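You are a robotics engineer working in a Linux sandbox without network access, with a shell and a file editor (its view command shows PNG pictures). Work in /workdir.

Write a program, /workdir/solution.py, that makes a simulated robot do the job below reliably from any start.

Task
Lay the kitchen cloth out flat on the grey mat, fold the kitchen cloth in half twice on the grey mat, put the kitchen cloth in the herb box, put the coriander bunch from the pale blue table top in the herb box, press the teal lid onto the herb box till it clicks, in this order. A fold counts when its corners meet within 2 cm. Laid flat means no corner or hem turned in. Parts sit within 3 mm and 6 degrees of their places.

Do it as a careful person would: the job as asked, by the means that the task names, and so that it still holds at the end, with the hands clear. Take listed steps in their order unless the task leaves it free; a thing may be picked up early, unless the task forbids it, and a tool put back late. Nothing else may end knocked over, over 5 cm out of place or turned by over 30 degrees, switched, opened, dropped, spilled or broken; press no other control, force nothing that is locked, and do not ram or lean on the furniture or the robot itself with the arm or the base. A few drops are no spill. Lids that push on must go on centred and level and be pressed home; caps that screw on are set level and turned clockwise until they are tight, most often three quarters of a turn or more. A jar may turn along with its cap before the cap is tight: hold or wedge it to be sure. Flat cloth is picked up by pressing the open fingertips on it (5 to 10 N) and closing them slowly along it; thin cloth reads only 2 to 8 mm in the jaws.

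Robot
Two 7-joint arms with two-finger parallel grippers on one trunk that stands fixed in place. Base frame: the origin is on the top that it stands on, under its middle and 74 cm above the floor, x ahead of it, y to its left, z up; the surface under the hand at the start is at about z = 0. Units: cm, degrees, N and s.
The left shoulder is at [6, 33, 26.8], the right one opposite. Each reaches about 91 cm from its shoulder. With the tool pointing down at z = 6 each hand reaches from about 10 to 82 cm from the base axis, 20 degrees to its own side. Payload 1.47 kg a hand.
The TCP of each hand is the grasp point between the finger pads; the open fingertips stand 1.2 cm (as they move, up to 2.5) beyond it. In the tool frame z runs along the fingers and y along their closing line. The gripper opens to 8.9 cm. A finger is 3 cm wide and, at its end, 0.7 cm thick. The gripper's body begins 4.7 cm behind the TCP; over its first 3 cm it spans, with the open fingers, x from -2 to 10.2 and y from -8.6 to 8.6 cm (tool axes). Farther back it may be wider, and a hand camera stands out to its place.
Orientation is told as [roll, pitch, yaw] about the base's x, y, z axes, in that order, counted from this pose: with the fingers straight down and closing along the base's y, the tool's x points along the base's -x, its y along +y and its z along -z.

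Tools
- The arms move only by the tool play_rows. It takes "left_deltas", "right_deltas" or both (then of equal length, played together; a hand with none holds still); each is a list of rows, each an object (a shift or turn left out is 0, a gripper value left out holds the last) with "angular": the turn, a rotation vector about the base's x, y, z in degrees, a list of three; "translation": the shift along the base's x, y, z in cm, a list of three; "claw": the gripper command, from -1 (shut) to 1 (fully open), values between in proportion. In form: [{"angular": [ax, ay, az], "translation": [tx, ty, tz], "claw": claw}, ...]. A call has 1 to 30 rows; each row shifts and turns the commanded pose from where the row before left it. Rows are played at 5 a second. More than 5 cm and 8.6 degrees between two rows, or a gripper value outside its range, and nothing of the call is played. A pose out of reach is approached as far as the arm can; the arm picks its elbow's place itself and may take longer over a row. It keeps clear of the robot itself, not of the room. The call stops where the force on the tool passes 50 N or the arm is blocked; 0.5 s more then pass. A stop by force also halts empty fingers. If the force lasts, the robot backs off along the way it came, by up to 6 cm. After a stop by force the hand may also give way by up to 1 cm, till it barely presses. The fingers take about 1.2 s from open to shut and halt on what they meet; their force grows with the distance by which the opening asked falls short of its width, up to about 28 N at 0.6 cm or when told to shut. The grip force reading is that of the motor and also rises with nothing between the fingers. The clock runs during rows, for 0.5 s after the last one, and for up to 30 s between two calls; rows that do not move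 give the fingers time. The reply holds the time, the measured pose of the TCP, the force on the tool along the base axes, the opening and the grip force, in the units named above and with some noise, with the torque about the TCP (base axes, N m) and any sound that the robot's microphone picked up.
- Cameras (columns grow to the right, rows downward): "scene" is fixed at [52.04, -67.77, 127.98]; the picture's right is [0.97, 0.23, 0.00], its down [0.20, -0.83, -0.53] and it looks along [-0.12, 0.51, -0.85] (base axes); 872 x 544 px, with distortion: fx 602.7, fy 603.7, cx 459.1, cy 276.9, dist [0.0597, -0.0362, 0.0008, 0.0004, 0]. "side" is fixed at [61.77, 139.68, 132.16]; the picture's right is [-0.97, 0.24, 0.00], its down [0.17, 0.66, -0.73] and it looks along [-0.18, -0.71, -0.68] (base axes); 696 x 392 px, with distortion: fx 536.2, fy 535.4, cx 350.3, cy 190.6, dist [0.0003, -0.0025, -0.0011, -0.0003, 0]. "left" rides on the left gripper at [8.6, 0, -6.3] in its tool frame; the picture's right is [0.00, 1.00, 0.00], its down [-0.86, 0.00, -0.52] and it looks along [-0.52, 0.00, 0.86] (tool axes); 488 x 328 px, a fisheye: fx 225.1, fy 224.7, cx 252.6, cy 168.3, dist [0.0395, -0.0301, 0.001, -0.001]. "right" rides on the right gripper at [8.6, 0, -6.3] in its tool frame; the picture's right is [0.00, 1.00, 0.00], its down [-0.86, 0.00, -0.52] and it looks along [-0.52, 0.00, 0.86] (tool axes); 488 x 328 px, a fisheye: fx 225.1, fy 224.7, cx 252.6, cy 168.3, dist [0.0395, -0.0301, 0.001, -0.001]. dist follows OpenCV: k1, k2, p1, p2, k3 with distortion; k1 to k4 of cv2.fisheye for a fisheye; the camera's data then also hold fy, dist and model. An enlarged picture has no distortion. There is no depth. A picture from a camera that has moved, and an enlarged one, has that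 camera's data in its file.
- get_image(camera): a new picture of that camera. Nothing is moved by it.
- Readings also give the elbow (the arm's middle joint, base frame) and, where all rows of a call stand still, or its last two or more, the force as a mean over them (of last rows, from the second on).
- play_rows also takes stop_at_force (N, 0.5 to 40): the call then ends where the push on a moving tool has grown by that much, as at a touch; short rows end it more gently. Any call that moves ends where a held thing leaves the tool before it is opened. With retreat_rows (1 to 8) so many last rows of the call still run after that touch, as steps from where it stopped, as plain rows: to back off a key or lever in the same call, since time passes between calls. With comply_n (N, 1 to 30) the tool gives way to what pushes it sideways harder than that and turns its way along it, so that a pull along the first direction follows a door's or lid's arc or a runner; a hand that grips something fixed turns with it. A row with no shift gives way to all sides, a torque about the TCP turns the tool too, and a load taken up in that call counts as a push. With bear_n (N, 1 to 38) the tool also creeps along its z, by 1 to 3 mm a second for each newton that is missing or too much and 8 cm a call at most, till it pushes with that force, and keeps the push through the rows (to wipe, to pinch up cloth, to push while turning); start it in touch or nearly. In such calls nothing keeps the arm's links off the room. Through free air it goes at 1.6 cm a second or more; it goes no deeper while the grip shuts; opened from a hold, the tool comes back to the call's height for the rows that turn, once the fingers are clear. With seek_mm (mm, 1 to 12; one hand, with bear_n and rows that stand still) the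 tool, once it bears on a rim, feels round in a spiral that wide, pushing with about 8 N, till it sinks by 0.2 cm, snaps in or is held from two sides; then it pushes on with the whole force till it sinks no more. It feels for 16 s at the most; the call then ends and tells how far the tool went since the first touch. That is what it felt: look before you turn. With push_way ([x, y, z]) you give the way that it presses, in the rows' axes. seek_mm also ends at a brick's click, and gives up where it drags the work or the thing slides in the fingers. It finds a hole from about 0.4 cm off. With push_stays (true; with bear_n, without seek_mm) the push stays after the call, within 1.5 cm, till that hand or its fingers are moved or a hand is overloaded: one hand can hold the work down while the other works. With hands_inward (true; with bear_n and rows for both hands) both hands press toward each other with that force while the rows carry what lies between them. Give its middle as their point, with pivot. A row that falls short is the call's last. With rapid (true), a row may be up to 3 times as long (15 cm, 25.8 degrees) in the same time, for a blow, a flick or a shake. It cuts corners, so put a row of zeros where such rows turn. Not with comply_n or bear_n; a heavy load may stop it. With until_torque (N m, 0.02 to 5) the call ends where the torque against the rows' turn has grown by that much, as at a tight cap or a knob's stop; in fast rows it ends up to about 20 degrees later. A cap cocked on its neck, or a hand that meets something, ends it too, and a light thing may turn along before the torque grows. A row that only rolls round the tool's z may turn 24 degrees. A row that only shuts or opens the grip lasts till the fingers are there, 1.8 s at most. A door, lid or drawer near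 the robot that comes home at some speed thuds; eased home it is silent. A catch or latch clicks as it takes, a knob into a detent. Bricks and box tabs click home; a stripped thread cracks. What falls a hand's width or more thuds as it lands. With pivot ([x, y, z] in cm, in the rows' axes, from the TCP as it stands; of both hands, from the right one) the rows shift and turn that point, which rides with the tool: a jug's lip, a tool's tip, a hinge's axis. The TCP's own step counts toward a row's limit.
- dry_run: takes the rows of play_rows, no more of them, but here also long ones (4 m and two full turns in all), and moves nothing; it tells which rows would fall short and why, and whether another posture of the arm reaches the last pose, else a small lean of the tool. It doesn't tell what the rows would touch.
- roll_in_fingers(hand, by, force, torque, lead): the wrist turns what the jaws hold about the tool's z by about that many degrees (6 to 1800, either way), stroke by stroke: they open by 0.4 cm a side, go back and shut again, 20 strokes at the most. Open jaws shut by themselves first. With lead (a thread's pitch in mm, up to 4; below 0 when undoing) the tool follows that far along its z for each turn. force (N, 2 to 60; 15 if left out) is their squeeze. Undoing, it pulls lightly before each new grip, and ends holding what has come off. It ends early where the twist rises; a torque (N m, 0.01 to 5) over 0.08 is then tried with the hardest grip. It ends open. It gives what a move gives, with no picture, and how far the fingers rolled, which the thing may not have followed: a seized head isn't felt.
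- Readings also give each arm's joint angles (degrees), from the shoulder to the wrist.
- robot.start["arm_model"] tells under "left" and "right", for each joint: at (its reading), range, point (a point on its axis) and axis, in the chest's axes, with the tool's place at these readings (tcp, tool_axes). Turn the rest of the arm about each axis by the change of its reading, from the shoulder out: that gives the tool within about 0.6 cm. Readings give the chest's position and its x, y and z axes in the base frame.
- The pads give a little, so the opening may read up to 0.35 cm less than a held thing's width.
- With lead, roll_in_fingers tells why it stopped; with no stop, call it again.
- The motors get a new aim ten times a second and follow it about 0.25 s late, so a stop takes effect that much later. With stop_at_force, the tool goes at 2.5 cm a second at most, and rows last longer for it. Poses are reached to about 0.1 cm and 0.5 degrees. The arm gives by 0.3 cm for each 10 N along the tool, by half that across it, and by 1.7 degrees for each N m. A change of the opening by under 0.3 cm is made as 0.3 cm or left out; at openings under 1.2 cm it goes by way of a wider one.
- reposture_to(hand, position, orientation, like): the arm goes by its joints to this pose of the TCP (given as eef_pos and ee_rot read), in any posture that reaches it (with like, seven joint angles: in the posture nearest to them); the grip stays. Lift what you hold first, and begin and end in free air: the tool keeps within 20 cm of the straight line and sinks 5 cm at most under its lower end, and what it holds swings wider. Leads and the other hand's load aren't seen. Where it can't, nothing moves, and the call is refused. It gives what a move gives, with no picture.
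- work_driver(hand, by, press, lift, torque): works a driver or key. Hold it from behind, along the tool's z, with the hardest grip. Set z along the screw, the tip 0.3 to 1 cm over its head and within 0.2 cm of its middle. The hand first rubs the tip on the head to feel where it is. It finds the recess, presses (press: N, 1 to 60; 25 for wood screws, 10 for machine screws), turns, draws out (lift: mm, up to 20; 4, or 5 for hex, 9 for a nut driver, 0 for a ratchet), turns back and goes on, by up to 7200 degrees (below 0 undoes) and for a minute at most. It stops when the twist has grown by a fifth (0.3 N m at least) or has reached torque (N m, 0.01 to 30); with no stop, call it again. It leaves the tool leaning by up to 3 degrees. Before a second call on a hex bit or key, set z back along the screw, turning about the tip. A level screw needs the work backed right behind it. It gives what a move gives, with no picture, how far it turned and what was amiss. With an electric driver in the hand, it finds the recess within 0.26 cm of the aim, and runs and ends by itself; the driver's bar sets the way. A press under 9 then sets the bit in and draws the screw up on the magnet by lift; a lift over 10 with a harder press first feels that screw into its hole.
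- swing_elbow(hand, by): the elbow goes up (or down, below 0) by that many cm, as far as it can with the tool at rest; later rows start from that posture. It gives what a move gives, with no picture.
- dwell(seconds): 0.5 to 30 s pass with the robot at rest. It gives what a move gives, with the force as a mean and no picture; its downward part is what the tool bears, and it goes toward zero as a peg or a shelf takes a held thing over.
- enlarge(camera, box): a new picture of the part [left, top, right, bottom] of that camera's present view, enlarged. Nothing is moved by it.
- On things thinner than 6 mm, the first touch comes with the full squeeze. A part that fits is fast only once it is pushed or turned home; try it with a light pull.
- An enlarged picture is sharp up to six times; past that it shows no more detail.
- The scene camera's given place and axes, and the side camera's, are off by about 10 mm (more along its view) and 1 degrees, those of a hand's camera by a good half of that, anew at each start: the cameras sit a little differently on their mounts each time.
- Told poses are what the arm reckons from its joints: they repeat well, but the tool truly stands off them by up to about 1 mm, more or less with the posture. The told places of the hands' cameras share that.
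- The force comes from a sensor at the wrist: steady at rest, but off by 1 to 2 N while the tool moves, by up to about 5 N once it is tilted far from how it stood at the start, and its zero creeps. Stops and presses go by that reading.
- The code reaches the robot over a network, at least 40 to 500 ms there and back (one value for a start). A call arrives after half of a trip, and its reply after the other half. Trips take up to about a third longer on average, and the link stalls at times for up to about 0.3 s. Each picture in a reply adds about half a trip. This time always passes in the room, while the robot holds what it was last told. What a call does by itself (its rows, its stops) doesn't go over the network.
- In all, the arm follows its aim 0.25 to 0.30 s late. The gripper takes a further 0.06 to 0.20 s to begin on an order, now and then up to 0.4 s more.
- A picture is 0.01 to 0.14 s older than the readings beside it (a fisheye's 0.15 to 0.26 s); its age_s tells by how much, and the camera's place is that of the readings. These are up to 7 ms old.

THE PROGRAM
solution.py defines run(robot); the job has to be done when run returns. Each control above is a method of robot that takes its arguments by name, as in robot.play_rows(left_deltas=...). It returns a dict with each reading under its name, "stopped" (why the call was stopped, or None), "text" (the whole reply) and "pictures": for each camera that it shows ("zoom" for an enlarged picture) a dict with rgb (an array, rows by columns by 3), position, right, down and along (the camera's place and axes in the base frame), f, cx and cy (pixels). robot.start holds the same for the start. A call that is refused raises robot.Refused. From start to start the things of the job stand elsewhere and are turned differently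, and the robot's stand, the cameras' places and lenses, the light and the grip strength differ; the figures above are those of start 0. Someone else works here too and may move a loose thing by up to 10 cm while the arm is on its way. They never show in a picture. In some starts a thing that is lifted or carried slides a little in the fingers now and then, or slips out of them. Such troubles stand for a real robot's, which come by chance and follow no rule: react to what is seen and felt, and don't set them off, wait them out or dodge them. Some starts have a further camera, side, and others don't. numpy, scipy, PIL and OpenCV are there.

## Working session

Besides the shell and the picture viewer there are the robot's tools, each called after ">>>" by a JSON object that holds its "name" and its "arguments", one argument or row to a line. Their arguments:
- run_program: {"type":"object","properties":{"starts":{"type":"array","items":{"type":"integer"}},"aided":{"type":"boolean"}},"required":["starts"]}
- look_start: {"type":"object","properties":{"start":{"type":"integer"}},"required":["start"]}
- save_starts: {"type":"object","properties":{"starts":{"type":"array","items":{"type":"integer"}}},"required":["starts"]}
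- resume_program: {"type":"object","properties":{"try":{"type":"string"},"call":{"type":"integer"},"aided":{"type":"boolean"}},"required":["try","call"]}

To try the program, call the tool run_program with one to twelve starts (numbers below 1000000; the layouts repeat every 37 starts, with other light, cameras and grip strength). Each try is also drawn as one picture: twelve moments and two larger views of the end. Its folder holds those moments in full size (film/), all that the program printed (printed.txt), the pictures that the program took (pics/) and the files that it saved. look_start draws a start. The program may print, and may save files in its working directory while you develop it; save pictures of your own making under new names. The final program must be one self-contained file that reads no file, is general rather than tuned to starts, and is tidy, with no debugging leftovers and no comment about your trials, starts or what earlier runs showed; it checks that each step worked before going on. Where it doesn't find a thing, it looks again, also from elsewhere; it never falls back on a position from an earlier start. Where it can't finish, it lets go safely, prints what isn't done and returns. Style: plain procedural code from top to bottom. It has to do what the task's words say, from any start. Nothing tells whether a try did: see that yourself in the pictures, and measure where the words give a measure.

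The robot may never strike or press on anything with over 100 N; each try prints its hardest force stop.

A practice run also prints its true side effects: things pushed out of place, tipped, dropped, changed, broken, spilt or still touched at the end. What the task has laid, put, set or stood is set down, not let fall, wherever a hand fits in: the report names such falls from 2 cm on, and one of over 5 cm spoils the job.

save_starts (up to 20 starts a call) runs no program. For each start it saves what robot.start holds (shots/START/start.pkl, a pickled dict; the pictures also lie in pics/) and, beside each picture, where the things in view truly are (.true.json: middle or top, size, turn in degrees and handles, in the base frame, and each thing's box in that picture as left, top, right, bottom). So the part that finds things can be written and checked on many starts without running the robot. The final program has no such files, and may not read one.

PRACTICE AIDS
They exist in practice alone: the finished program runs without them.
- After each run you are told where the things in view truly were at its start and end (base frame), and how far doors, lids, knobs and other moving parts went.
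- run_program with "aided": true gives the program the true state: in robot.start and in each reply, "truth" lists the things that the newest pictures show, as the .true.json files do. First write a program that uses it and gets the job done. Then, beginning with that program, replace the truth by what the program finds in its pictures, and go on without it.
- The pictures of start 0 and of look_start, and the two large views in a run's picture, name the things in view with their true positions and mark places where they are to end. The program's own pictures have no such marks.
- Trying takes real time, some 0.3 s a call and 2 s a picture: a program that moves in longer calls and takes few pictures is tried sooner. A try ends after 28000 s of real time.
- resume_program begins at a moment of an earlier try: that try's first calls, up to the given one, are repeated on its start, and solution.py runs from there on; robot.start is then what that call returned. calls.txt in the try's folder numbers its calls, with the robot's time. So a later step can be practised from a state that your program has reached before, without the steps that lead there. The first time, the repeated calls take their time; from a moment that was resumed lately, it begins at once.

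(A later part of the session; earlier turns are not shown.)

```bash
cd /workdir; cat dev/folds.py dev/things.py dev/dbg.py; cat dev/shapes.py dev/show.py dev/quad.py
```

```text
from cloth import *


def fold_lengthwise(box):
    """Pinch up the cloth at both ends of its middle line and trail the two hanging halves down, one on the other."""
    turn, gap = wrap(box["angle"] - 90, 180), box["size"][0] - 3.2
    pinch({hand: grip_pose(hand, box["centre"] - INWARD[hand] * gap / 2 * towards(90 + turn), FACING[hand] + turn, 4.4, 360)
           for hand in HANDS}, 4.4)
    start, gap = now["mat"]["centre"] - [14, 0], gap - 0.5
    move(through([pair_poses(0.7 * box["centre"] + 0.3 * start, gap, 0.7 * turn, 12, FACING),
                  pair_poses(start, gap, 0, 17, FACING)]), speed=14)
    rest(1)
    need_hold(HANDS)
    slope = ((1, 15.3, 0), (11, 13.3, 0), (19, 7, 16))
    steps = [pair_poses(start + [run, 0], gap, 0, z, FACING, (-lean, 0)) for run, z, lean in slope]
    landings = {hand: grip_pose(hand, start + [23, -INWARD[hand] * gap / 2], FACING[hand], 1.5, 360, (-35, 0)) for hand in HANDS}
    move(through(steps + [landings]), speed=14)
    let_go(HANDS, 1.5)


def fold_across(box):
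    """Pinch up the middle of the strip at its closed edge and trail the two hanging halves down along a gentle slope."""
    turn = wrap(box["angle"] - 90, 180)
    place = box["centre"] + (box["size"][1] / 2 - 2.2) * towards(turn)
    pinch({"left": grip_pose("left", place, turn - 180, 4.4, 360)}, 4.4)
    end = now["mat"]["centre"] + [2, -10]
    move({"left": [aim("left", place, 16, turn - 180), aim("left", (place + end + [0, 38]) / 2, 25, -180),
                   aim("left", end + [-2, 38], 23, -180)]}, speed=16)
    rest(1)
    need_hold(["left"])
    slope = ((36, 21, 0), (18, 17.5, 0), (5, 8, 16))
    steps = [aim("left", end + [0, run], z, -180, (0, lean)) for run, z, lean in slope]
    move({"left": steps + [grip_pose("left", end, -180, 1.5, 360, (0, 35)) + [0, 0, 0.3, 0, 0, 0]]}, speed=12)
    let_go(["left"], 2.0)
from folds import *

BOX_SIZE = (22.6, 17.6)
BOX_Z = 7.0
LID_SIZE = (23.0, 18.0)


def stow_cloth(piece, box):
    """Pinch the folded cloth at its fold and draw it in over the rim of the box, which keeps its corners trailing."""
    turn = wrap(piece["angle"] - 90, 180)
    place = piece["centre"] - (piece["size"][0] / 2 - 3.1) * towards(90 + turn)
    grip = grip_pose("right", place, turn - 180, 4.4, 360)
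    travel({"left": park_pose("left")})
    pinch({"right": grip}, 4.4)

    def poses_for(way):
        slope = ((-13.5, 22), (-13.5, 18), (-6, 12), (-2, 7), (3.5, 4.6))
        return [aim("right", box["centre"] + run * towards(way), z, way - 90) for run, z in slope]

    path = min((poses_for(box["angle"] + turn) for turn in (0, 180)),
               key=lambda path: strain("right", path[0]) + strain("right", path[-1]) + max(0, path[0][0] - 58) / 4)
    move({"right": [raised(grip, 20), raised(grip, 26), raised(path[0], 26), path[0]]}, speed=16)
    rest(1)
    need_hold(["right"])
    move({"right": path[1:]}, speed=8)
    let_go(["right"], 3.0)
import time,pickle,os,numpy as np,cv2,core
from core import *
LOG={}
def log(*a):
    with open('log.txt','a') as f: print(*a,file=f)
def r1(v): return np.round(np.array(v,float),1).tolist()
class Cap(BaseException): pass
class Proxy:
    def __init__(s,robot):
        s.r=robot; s.start=robot.start; s.Refused=robot.Refused; s.n=0; s.last=robot.start; s.truth=robot.start.get('truth'); s.pics=[]; s.tag=''; s.t0=time.time()
    def __getattr__(s,name):
        def f(**k):
            if s.n>=LOG.get('cap',1e9): raise Cap()
            t=time.time(); r=getattr(s.r,name)(**k); s.n+=1
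            if r.get('truth'): s.truth=r['truth']
            msg=f'{s.n} {name} w{time.time()-s.t0:.0f}'
            if 'time_s' in r:
                s.last=r; msg+=f" t{r['time_s']} "+' '.join(f'{a}={b}' for a,b in k.items() if not a.endswith('deltas') and a not in('position','orientation','like'))
                for h in HANDS:
                    if h+'_deltas' in k or k.get('hand')==h:
                        msg+=f"\n     {h[0]} n{len(k.get(h+'_deltas',[]))} {r1(r[h+'_eef_pos'])} {np.round(r[h+'_ee_rot']).astype(int).tolist()} F{r1(r[h+'_wrist_force'])} w{r[h+'_width']} q{np.round(r[h+'_joint angles']).astype(int).tolist()} e{r[h+'_elbow'][2]}"
                extra=[l for l in r['text'].split('\n') if not l.startswith(('time_s','left_','right_','chest','left joints','right joints'))]
                if r['stopped']: msg+='\n     STOP '+r['stopped'][:150]
                if extra: msg+='\n     '+' | '.join(extra)[:300]
                c=truth('kitchen cloth',r.get('truth') or [])
                if c: msg+=f"\n     cloth {c['own_corners']} {c['lies_open']} top{c['top_z']}"
            for cam,p in r.get('pictures',{}).items():
                q=dict(p); q['rgb']=cv2.imencode('.png',p['rgb'])[1]
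                s.pics.append(dict(n=s.n,tag=s.tag,camera=k.get('camera'),pic=q,truth=r.get('truth'),err=dict(now['camera_error']),reading={a:b for a,b in s.last.items() if a not in('pictures','text','truth')}))
                pickle.dump(s.pics,open('pics.pkl','wb')); msg+=' '+k.get('camera','')+' '+s.tag
            log(msg); return r
        return f
def truth(name,lst=None,key='centre'):
    for t in (now['robot'].truth if lst is None else lst):
        if t['name']==name and key in t: return t
def begin(robot):
    now["lenses"]={h:(robot.start.get("pictures",{}).get(h) or robot.get_image(camera=h)["pictures"][h]) for h in HANDS}; now["camera_error"]={h:np.zeros(6) for h in HANDS}
    p=Proxy(robot); now.update(robot=p,reading=robot.start,model=robot.start.get('arm_model') or pickle.load(open('/workdir/shots/0/start.pkl','rb'))['arm_model']); return p
def start_no(): return int(os.getcwd().split('start')[-1].split('_')[0])
def tag(t): now['robot'].tag=t; log('==',t)
def load(d):
    L=pickle.load(open(d+'/pics.pkl','rb'))
    for e in L: e['pic']['rgb']=cv2.imdecode(e['pic']['rgb'],1)
    return L
def draw(shape,extra=(),name=None,corners=None,scale=1.0):
    v=shape['view']; im=np.ascontiguousarray(np.clip(v['rgb'],0,255).astype(np.uint8)[:,:,::-1]); im[~v['seen']]//=2
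    k=scale*0.1/v['step']*0+scale*v['step']/0.1; im=cv2.resize(im,None,fx=k,fy=k); o=v['xy'][0,0]
    def px(p): q=((np.array(p[:2])-o)/v['step']+.5)*k; return int(q[1]),int(q[0])
    cv2.polylines(im,[np.array([px(p) for p in shape['outline'][::3]])],True,(0,255,0),1)
    for t in shape['tips']:
        cv2.line(im,px(t['at']),px(t['at']+1.5*t['inward']),(0,0,0),2)
        cv2.putText(im,'%d/%d'%(t['clean']*100,t['angle']),px(t["at"]-2*t["inward"]-[-.5,3]),0,.62,(255,255,255),2,cv2.LINE_AA)
    for p in extra: cv2.drawMarker(im,px(p),(255,0,255),cv2.MARKER_CROSS,24,3)
    for p in corners if corners is not None else []: cv2.circle(im,px(p),7,(255,0,0),3)
    cv2.putText(im,'%s A%d %.1fx%.1f'%(name,shape['area'],*shape['size']),(3,24),0,0.8,(0,255,255),2,cv2.LINE_AA)
    return im
def sheet(ims,cols,out='/tmp/m.png',H=None):
    if H: ims=[cv2.resize(im,(int(im.shape[1]*H/im.shape[0]),H),interpolation=cv2.INTER_AREA) for im in ims]
    rows=[np.hstack(ims[i:i+cols]) for i in range(0,len(ims),cols)]
    W=max(r.shape[1] for r in rows)
    cv2.imwrite(out,np.vstack([np.pad(r,((0,0),(0,W-r.shape[1]),(0,0))) for r in rows]))

def hook(mod,name,after=None,before=None):
    f=getattr(mod,name)
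    def g(*a,**k):
        if before: before(*a,**k)
        r=f(*a,**k)
        if after: after(r,*a,**k)
        return r
    import sys
    for m in list(sys.modules.values()):
        if getattr(m,'__file__',None) and '/workdir/' in m.__file__ and getattr(m,name,None) is f: setattr(m,name,g)
import sys,glob,cv2,numpy as np
# shapes.py run H [starts] [slice]
pre,H=sys.argv[1],int(sys.argv[2]); st=sys.argv[3].split(',') if len(sys.argv)>3 and sys.argv[3] else None
sl=eval('slice(%s)'%sys.argv[4]) if len(sys.argv)>4 else slice(0,7)
rows=[]
for d in sorted(sum([glob.glob(f'/workdir/runs/{q}_start*') for q in pre.split('+')],[]),key=lambda d:int(d.split('start')[-1])):
    if st and d.split('start')[-1] not in st: continue
    ims=[cv2.resize(cv2.imread(f),(H,H),interpolation=cv2.INTER_AREA) for f in sorted(glob.glob(d+'/shape*.png'))[sl]]
    if ims: rows.append(np.hstack(ims))
W=max(r.shape[1] for r in rows)
rows=[np.pad(r,((0,0),(0,W-r.shape[1]),(0,0))) for r in rows]
k=max(1,1900//W); rows+=[rows[0]*0]*(-len(rows)%k)
cv2.imwrite('/tmp/m.png',np.vstack([np.hstack(rows[i:i+k]) for i in range(0,len(rows),k)]))
import sys; sys.path.insert(0,'/workdir/dev')
from dbg import *
import glob
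# show.py runprefix tags(comma) cols height
pre,tags,cols,H=sys.argv[1],sys.argv[2].split(','),int(sys.argv[3]),int(sys.argv[4])
starts=sys.argv[5].split(',') if len(sys.argv)>5 else None
ims=[]
for d in sorted(sum([glob.glob(f'/workdir/runs/{q}_start*') for q in pre.split('+')],[]),key=lambda d:(int(d.split('start')[-1].split('_')[0]),d)):
    if starts and d.split('start')[-1] not in starts: continue
    if not os.path.exists(d+'/pics.pkl'): continue
    for e in load(d):
        if 'all' in tags or e['tag'] in tags:
            im=np.ascontiguousarray(e['pic']['rgb'][:,:,::-1]); s=H/im.shape[0]
            im=cv2.resize(im,None,fx=s,fy=s,interpolation=cv2.INTER_AREA if s<1 else cv2.INTER_CUBIC)[:H]
            c=truth('kitchen cloth',e['truth'] or [])
            if c:
                for k,p in enumerate(project(e['pic'],c['own_corners'])*s):
                    if np.abs(p).max()<5000: cv2.circle(im,(int(p[0]),int(p[1])),4,(255,0,0),1)
            cv2.putText(im,f"{d.split('start')[-1]} {e['tag']} {e['n']}",(3,14),0,0.45,(0,255,255),1,cv2.LINE_AA); ims.append(im)
rows=[np.hstack(ims[i:i+cols]) for i in range(0,len(ims),cols)]
W=max(r.shape[1] for r in rows)
cv2.imwrite('/tmp/m.png',np.vstack([np.pad(r,((0,0),(0,W-r.shape[1]),(0,0))) for r in rows]))
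import sys; sys.path.insert(0,'/workdir/dev')
from drive import *
import glob
for d in sorted(sum([glob.glob(f'/workdir/runs/{q}_start*') for q in sys.argv[1].split('+')],[])):
    for e in load(d):
        c=truth('kitchen cloth',e['truth'] or [])
        if not c or c['lies_open']<.8 or e['camera']!='left' or 'model' in e['pic'] and e['pic']['model']=='fisheye': continue
        now['camera_error']=e['err']; p=corrected(dict(e['pic'],hand='left')); sh=read_cloth(top_view(p,c['centre'],26,.6,.12))
        if not sh or not sh['whole']: continue
        b=fit_sides(sh['outline'],sh['centre'],sh['angle'],sh['size']); o=np.array(c['own_corners'])[:,:2]
        o=o[[np.linalg.norm(o-k,axis=1).argmin() for k in b['corners']]]
        print(d[-11:],e['n'],c['lies_open'],'A%.0f'%sh['area'],r1(b['size']),'diag',r1(b['diagonals']),r1(np.linalg.norm(o[:2]-o[2:],axis=1)),'gaps',r1(b['gaps']),'err',r1(np.linalg.norm(o-b['corners'],axis=1)),'b%.1f'%b['bulge'])
```

```bash
cd /workdir; for d in runs/098_start*; do echo $d; cat $d/printed.txt | head -3; done; python dev/shapes.py 098 250
```

```text
runs/098_start0
[0.24] p 0.47 t0 e1 r30/0.25 t2 e1 l36/0.15 apexl u0.97 y6 layl-1 c0.2 p 0.36 gap26.3 [0.44] p 0.36 t0 e10 r35/0.15 t3 e2 l33/0.72 t2 e1 l32/0.00 t3 e1 l33/0.29 apexl u0.99 y14 layl-1 c0.2 p 0.97 gap30.4 [0.68] laylr+1 c0.1 p 0.29 0.25 gap23.7 [0.92] pull0 39.7/40.5 g1.2 CAP t 396.3 calls 175
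runs/098_start1
[0.25] p 0.97 t0 e0 r33/0.20 t2 e1 l35/0.16 apexl u0.96 y4 layl-1 c0.2 p 0.23 gap26.9 [0.9] pull1 39.9/38.8 g1.2 [0.89] pull0 37.3/41.2 g0.2 [0.96] pull0 39.9/41.5 g0.2 [1.0] FLAT@97 [41.0, 41.7] [41.5, 41.0] p 0.23 0.23 [0.5] STRIP@108 [[0.1, -0.1, 0.4], [-0.1, -0.8, 0.7]] [32.5, 12.9] p 0.82 EXC Trouble("the arms are in each other's way") t 271.9 calls 116
runs/098_start15
[0.27] p 1.0 t0 e1 r26/0.23 t2 e1 l35/0.16 apexl u0.99 y1 layl-1 c0.5 p 0.29 gap25.2 [0.69] p 0.29 notip notip notip TROUBLE(no tip of the hanging cloth is to be seen) [0.34] p 0.23 t3 e1 r38/0.16 t1 e3 l36/0.16 apexl u0.94 y5 layl-1 c0.4 p 0.48 gap23.1 [0.38] p 0.2 CAP t 396.1 calls 175
runs/098_start16
[0.25] p 1.16 t1 e6 r21/0.00 t0 e1 r27/0.20 t3 e7 l24/0.00 t2 e0 l35/0.20 apexl u0.96 y-5 t3 e2 l24/0.32 t0 e0 r26/0.15 t2 e0 l33/0.24 apexr u0.88 y-4 layr-1 c0.8 p 0.28 gap25.0 [0.92] pull0 39.7/40.2 g1.0 [0.9] laylr+1 c0.0 p 0.48 0.28 gap23.7 CAP t 418.8 calls 175
runs/098_start19
[0.3] p 1.08 notip t3 e2 r28/0.19 t1 e1 l34/0.25 apexl u0.94 y-5 t1 e1 l35/0.25 apexr none notip notip notip TROUBLE(no tip of the hanging cloth is to be seen) [0.23] p 0.56 t1 e1 r23/0.19 t3 e1 l37/0.19 apexl none t3 e1 CAP t 410.1 calls 175
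runs/098_start2
[0.27] p 0.67 t0 e1 r33/0.16 t2 e1 l36/0.19 apexl u0.95 y-4 t2 e0 l36/0.24 apexr u0.96 y-4 layr-1 c0.5 p 0.32 gap25.4 [0.51] p 0.32 t2 e2 r40/0.16 t0 e3 l35/0.19 apexl u0.98 y-4 notip notip notip TROUBLE(no tip of the hanging cloth is to be seen) [0.21] p 0.99 CAP t 394.3 calls 175
runs/098_start22
[0.26] p 1.05 t2 e7 r27/0.23 t1 e2 l29/0.23 t2 e1 r28/0.23 t0 e1 l34/0.21 apexl u0.96 y8 layl-1 c0.5 p 0.4 gap25.7 [0.43] p 0.32 t2 e0 r39/0.21 t0 e7 l32/0.00 t0 e2 l39/0.13 apexl u0.97 y5 layl-1 c0.2 p 0.27 gap26.9 CAP t 373.4 calls 175
runs/098_start28
[0.25] p 0.64 t3 e4 r26/0.00 t3 e0 r27/0.20 t1 e2 l38/0.20 apexl u0.97 y3 layl-1 c0.3 p 0.32 gap26.2 [0.93] pull0 40.4/40.3 g1.3 [0.98] pull1 41.3/40.5 g0.9 [0.93] pull0 37.9/41.8 g0.3 [0.97] laylr+1 c0.0 p 0.4 0.2 TROUBLE(stopped in row 4 (right hand): the held thing left the tool;) [0.57] p 0.24 t0 e8 r32/0.24 t2 e1 l35/0.20 apexl u0.81 y9 layl-1 c0.3 p 0.32 CAP t 420.8 calls 175
runs/098_start3
[0.27] p 0.23 t0 e1 r36/0.20 t2 e1 l36/0.23 apexl u0.97 y-4 t3 e4 l24/0.23 t0 e1 r22/0.32 t3 e9 l20/0.23 t0 e2 r20/0.35 TROUBLE(the cloth does not come to hang from one corner) [0.28] p 0.35 t3 e1 r27/0.20 t1 e1 l32/0.17 CAP t 451.3 calls 175
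runs/098_start4
[0.32] p 0.88 t1 e1 r30/0.32 t3 e2 l34/0.20 apexl none t3 e2 l33/0.20 apexl none t3 e1 l34/0.20 apexl none t3 e1 l33/0.00 t3 e1 l35/0.96 apexl none t3 e1 l34/0.28 apexl u0.62 y-10 TROUBLE(no corner of the cloth comes to lie bare) [0.19] p 0.32 CAP t 405.7 calls 175
runs/098_start5
[0.26] p 0.3 t0 e1 r28/0.15 t2 e1 l34/0.15 apexl u0.99 y4 layl-1 c0.3 p 0.37 gap25.4 [0.91] pull0 38.9/41.0 g1.1 [0.97] pull0 40.3/41.0 g0.6 [0.99] FLAT@87 [41.1, 41.2] [41.2, 41.2] p 0.22 0.22 [0.51] STRIP@98 [[-0.1, -0.1, 0.2], [-0.2, -0.5, 0.0]] [32.4, 12.9] p 0.7 EXC Trouble("the arms are in each other's way") t 270.0 calls 106
runs/098_start6
[0.25] p 0.41 t0 e1 r29/0.24 t2 e1 l37/0.15 apexl u0.96 y-5 t2 e4 l35/0.20 apexr u0.97 y-5 layr-1 c0.5 p 0.32 gap24.9 [0.81] pull1 36.5/39.4 g3.7 [0.86] pull0 37.7/39.4 g0.8 [0.87] pull1 39.4/38.3 g1.1 [0.95] pull0 39.8/41.1 g0.6 [0.92] pull1 40.0/39.5 g0.3 [0.97] laylr+1 c0.0 p 0.27 0.15 TROUBLE(stopped in row 3 (right hand): the held thing left the tool;) [0.5] p 0.27 TROUBLE(stopped in row 24 (right hand): the arm was blocked (forearm) [0.26] p 0.77 t3 e8 CAP t 393.4 calls 175
```

View /tmp/m.png

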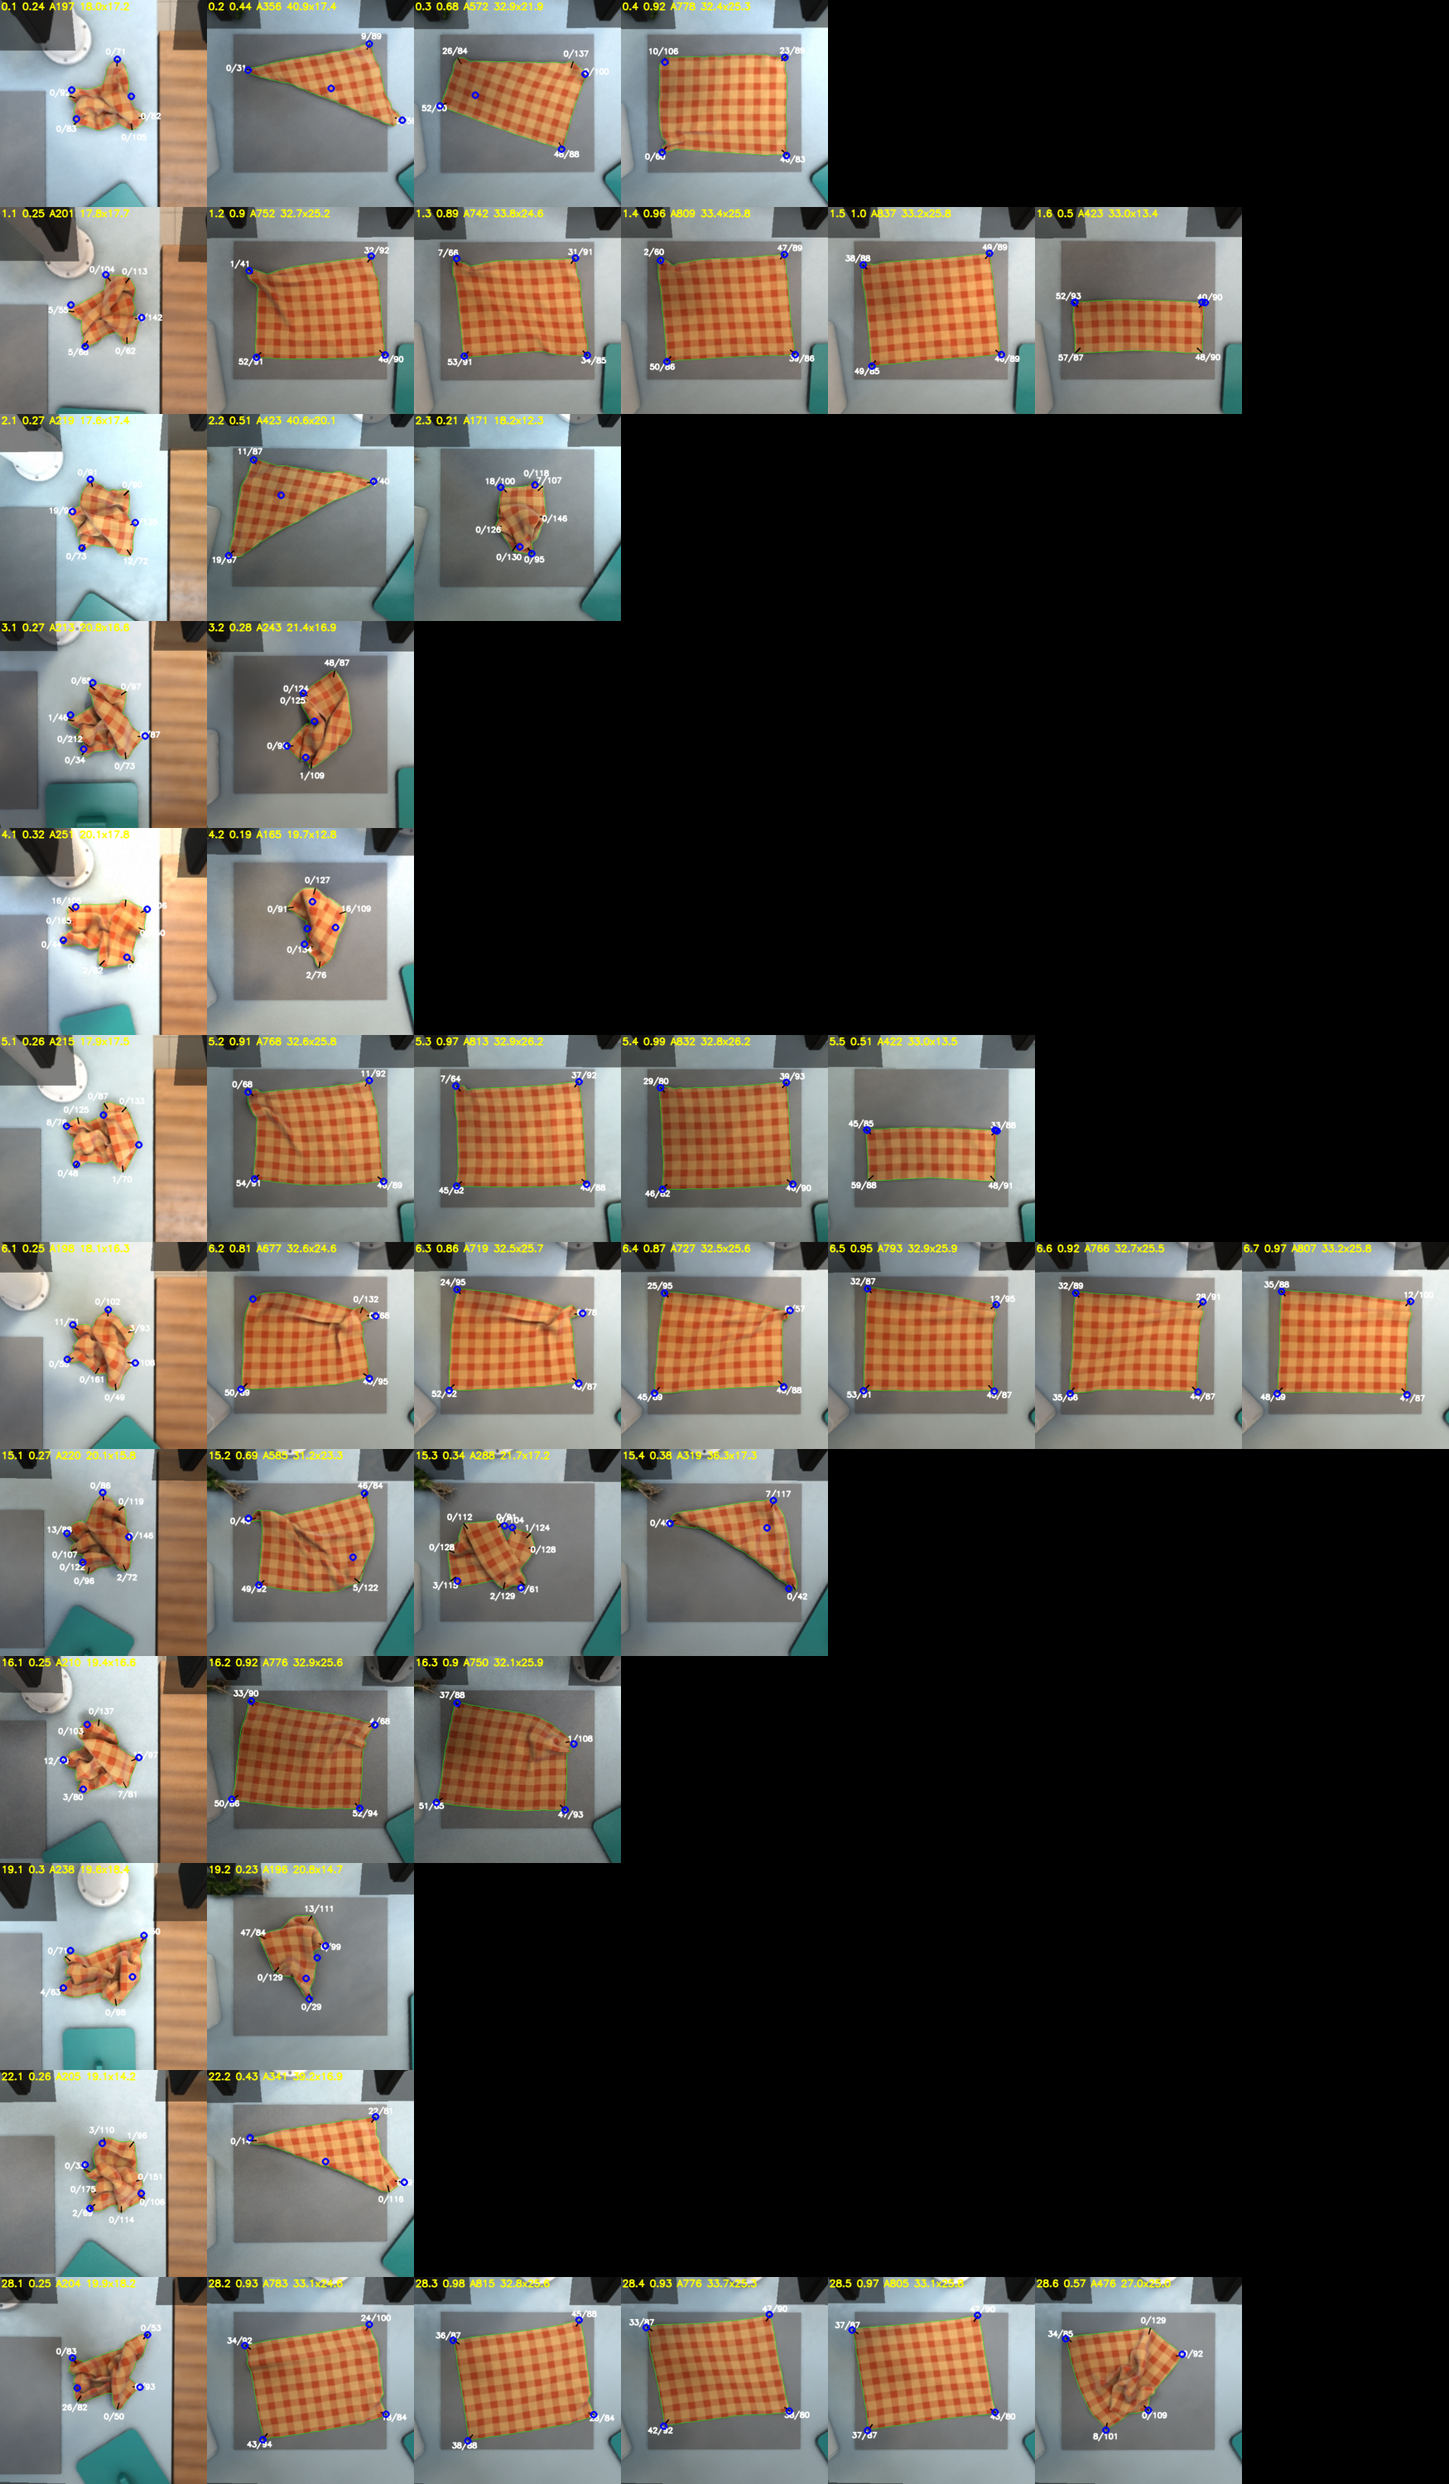

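```bash
cd /workdir; python dev/show.py 098 tri 6 260; tail -32 runs/098_start5/log.txt | cut -c1-260
```

```text
     l n15 [36.1, 36.2, 22.4] [0, 0, 180] F[0.3, -0.2, -0.6] w0.18 q[5, -34, -10, 148, -6, 66, -1] e54.09
     stops so far: 4, the hardest at 50 N
     cloth [[29.6, 36.9, 3.0], [34.7, 36.4, 0.5], [39.7, 36.7, 0.1], [31.6, 39.7, 3.3]] 0.13 top21.1
104 dwell w567 t263.5 seconds=1
     stops so far: 4, the hardest at 50 N
     cloth [[29.5, 35.0, 3.1], [35.2, 34.5, 0.5], [40.0, 36.7, 0.1], [31.3, 37.9, 3.1]] 0.13 top21.1
105 play_rows w585 t268.5 
     l n20 [38.5, -3.4, 3.6] [-35, 0, -180] F[0.7, 0.4, 1.3] w0.18 q[43, 43, 18, 91, -29, 82, 73] e44.9
     stops so far: 4, the hardest at 50 N
     cloth [[32.5, 14.9, 0.4], [39.0, 17.1, 0.4], [43.3, 17.7, 0.4], [34.1, 15.1, 0.5]] 0.31 top4.2
106 play_rows w589 t270.0 
     l n1 [38.5, -3.4, 3.6] [-35, 0, -180] F[0.5, 0.6, 1.0] w2.0 q[43, 43, 18, 91, -29, 82, 73] e44.9
     stops so far: 4, the hardest at 50 N
     cloth [[32.5, 14.9, 0.4], [38.9, 17.1, 0.4], [43.3, 17.7, 0.4], [34.1, 15.1, 0.5]] 0.32 top4.0
NOTE EXC Trouble("the arms are in each other's way")
Traceback (most recent call last):
  File "solution.py", line 42, in run
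    try: things_run() if start_no()>=37 else cloth_run()
                                             ~~~~~~~~~^^
  File "solution.py", line 12, in cloth_run
    folds.fold_across(sh['box']); tag('quarter'); sh=cloth.see_cloth(m); note('Q@%d'%now['robot'].n,spr(),r1(sh['box']['size']),tr()['top_z'])
    ~~~~~~~~~~~~~~~~~^^^^^^^^^^^
  File "/workdir/dev/folds.py", line 34, in fold_across
    let_go(["left"], 2.0)
    ~~~~~~^^^^^^^^^^^^^^^
  File "/workdir/dev/cloth.py", line 199, in let_go
    move({hand: [backed(pose_of(hand), 8)] for hand in hands})
    ~~~~^^^^^^^^^^^^^^^^^^^^^^^^^^^^^^^^^^^^^^^^^^^^^^^^^^^^^^
  File "/workdir/dev/core.py", line 139, in move
    raise Trouble("the arms are in each other's way")
core.Trouble: the arms are in each other's way
```

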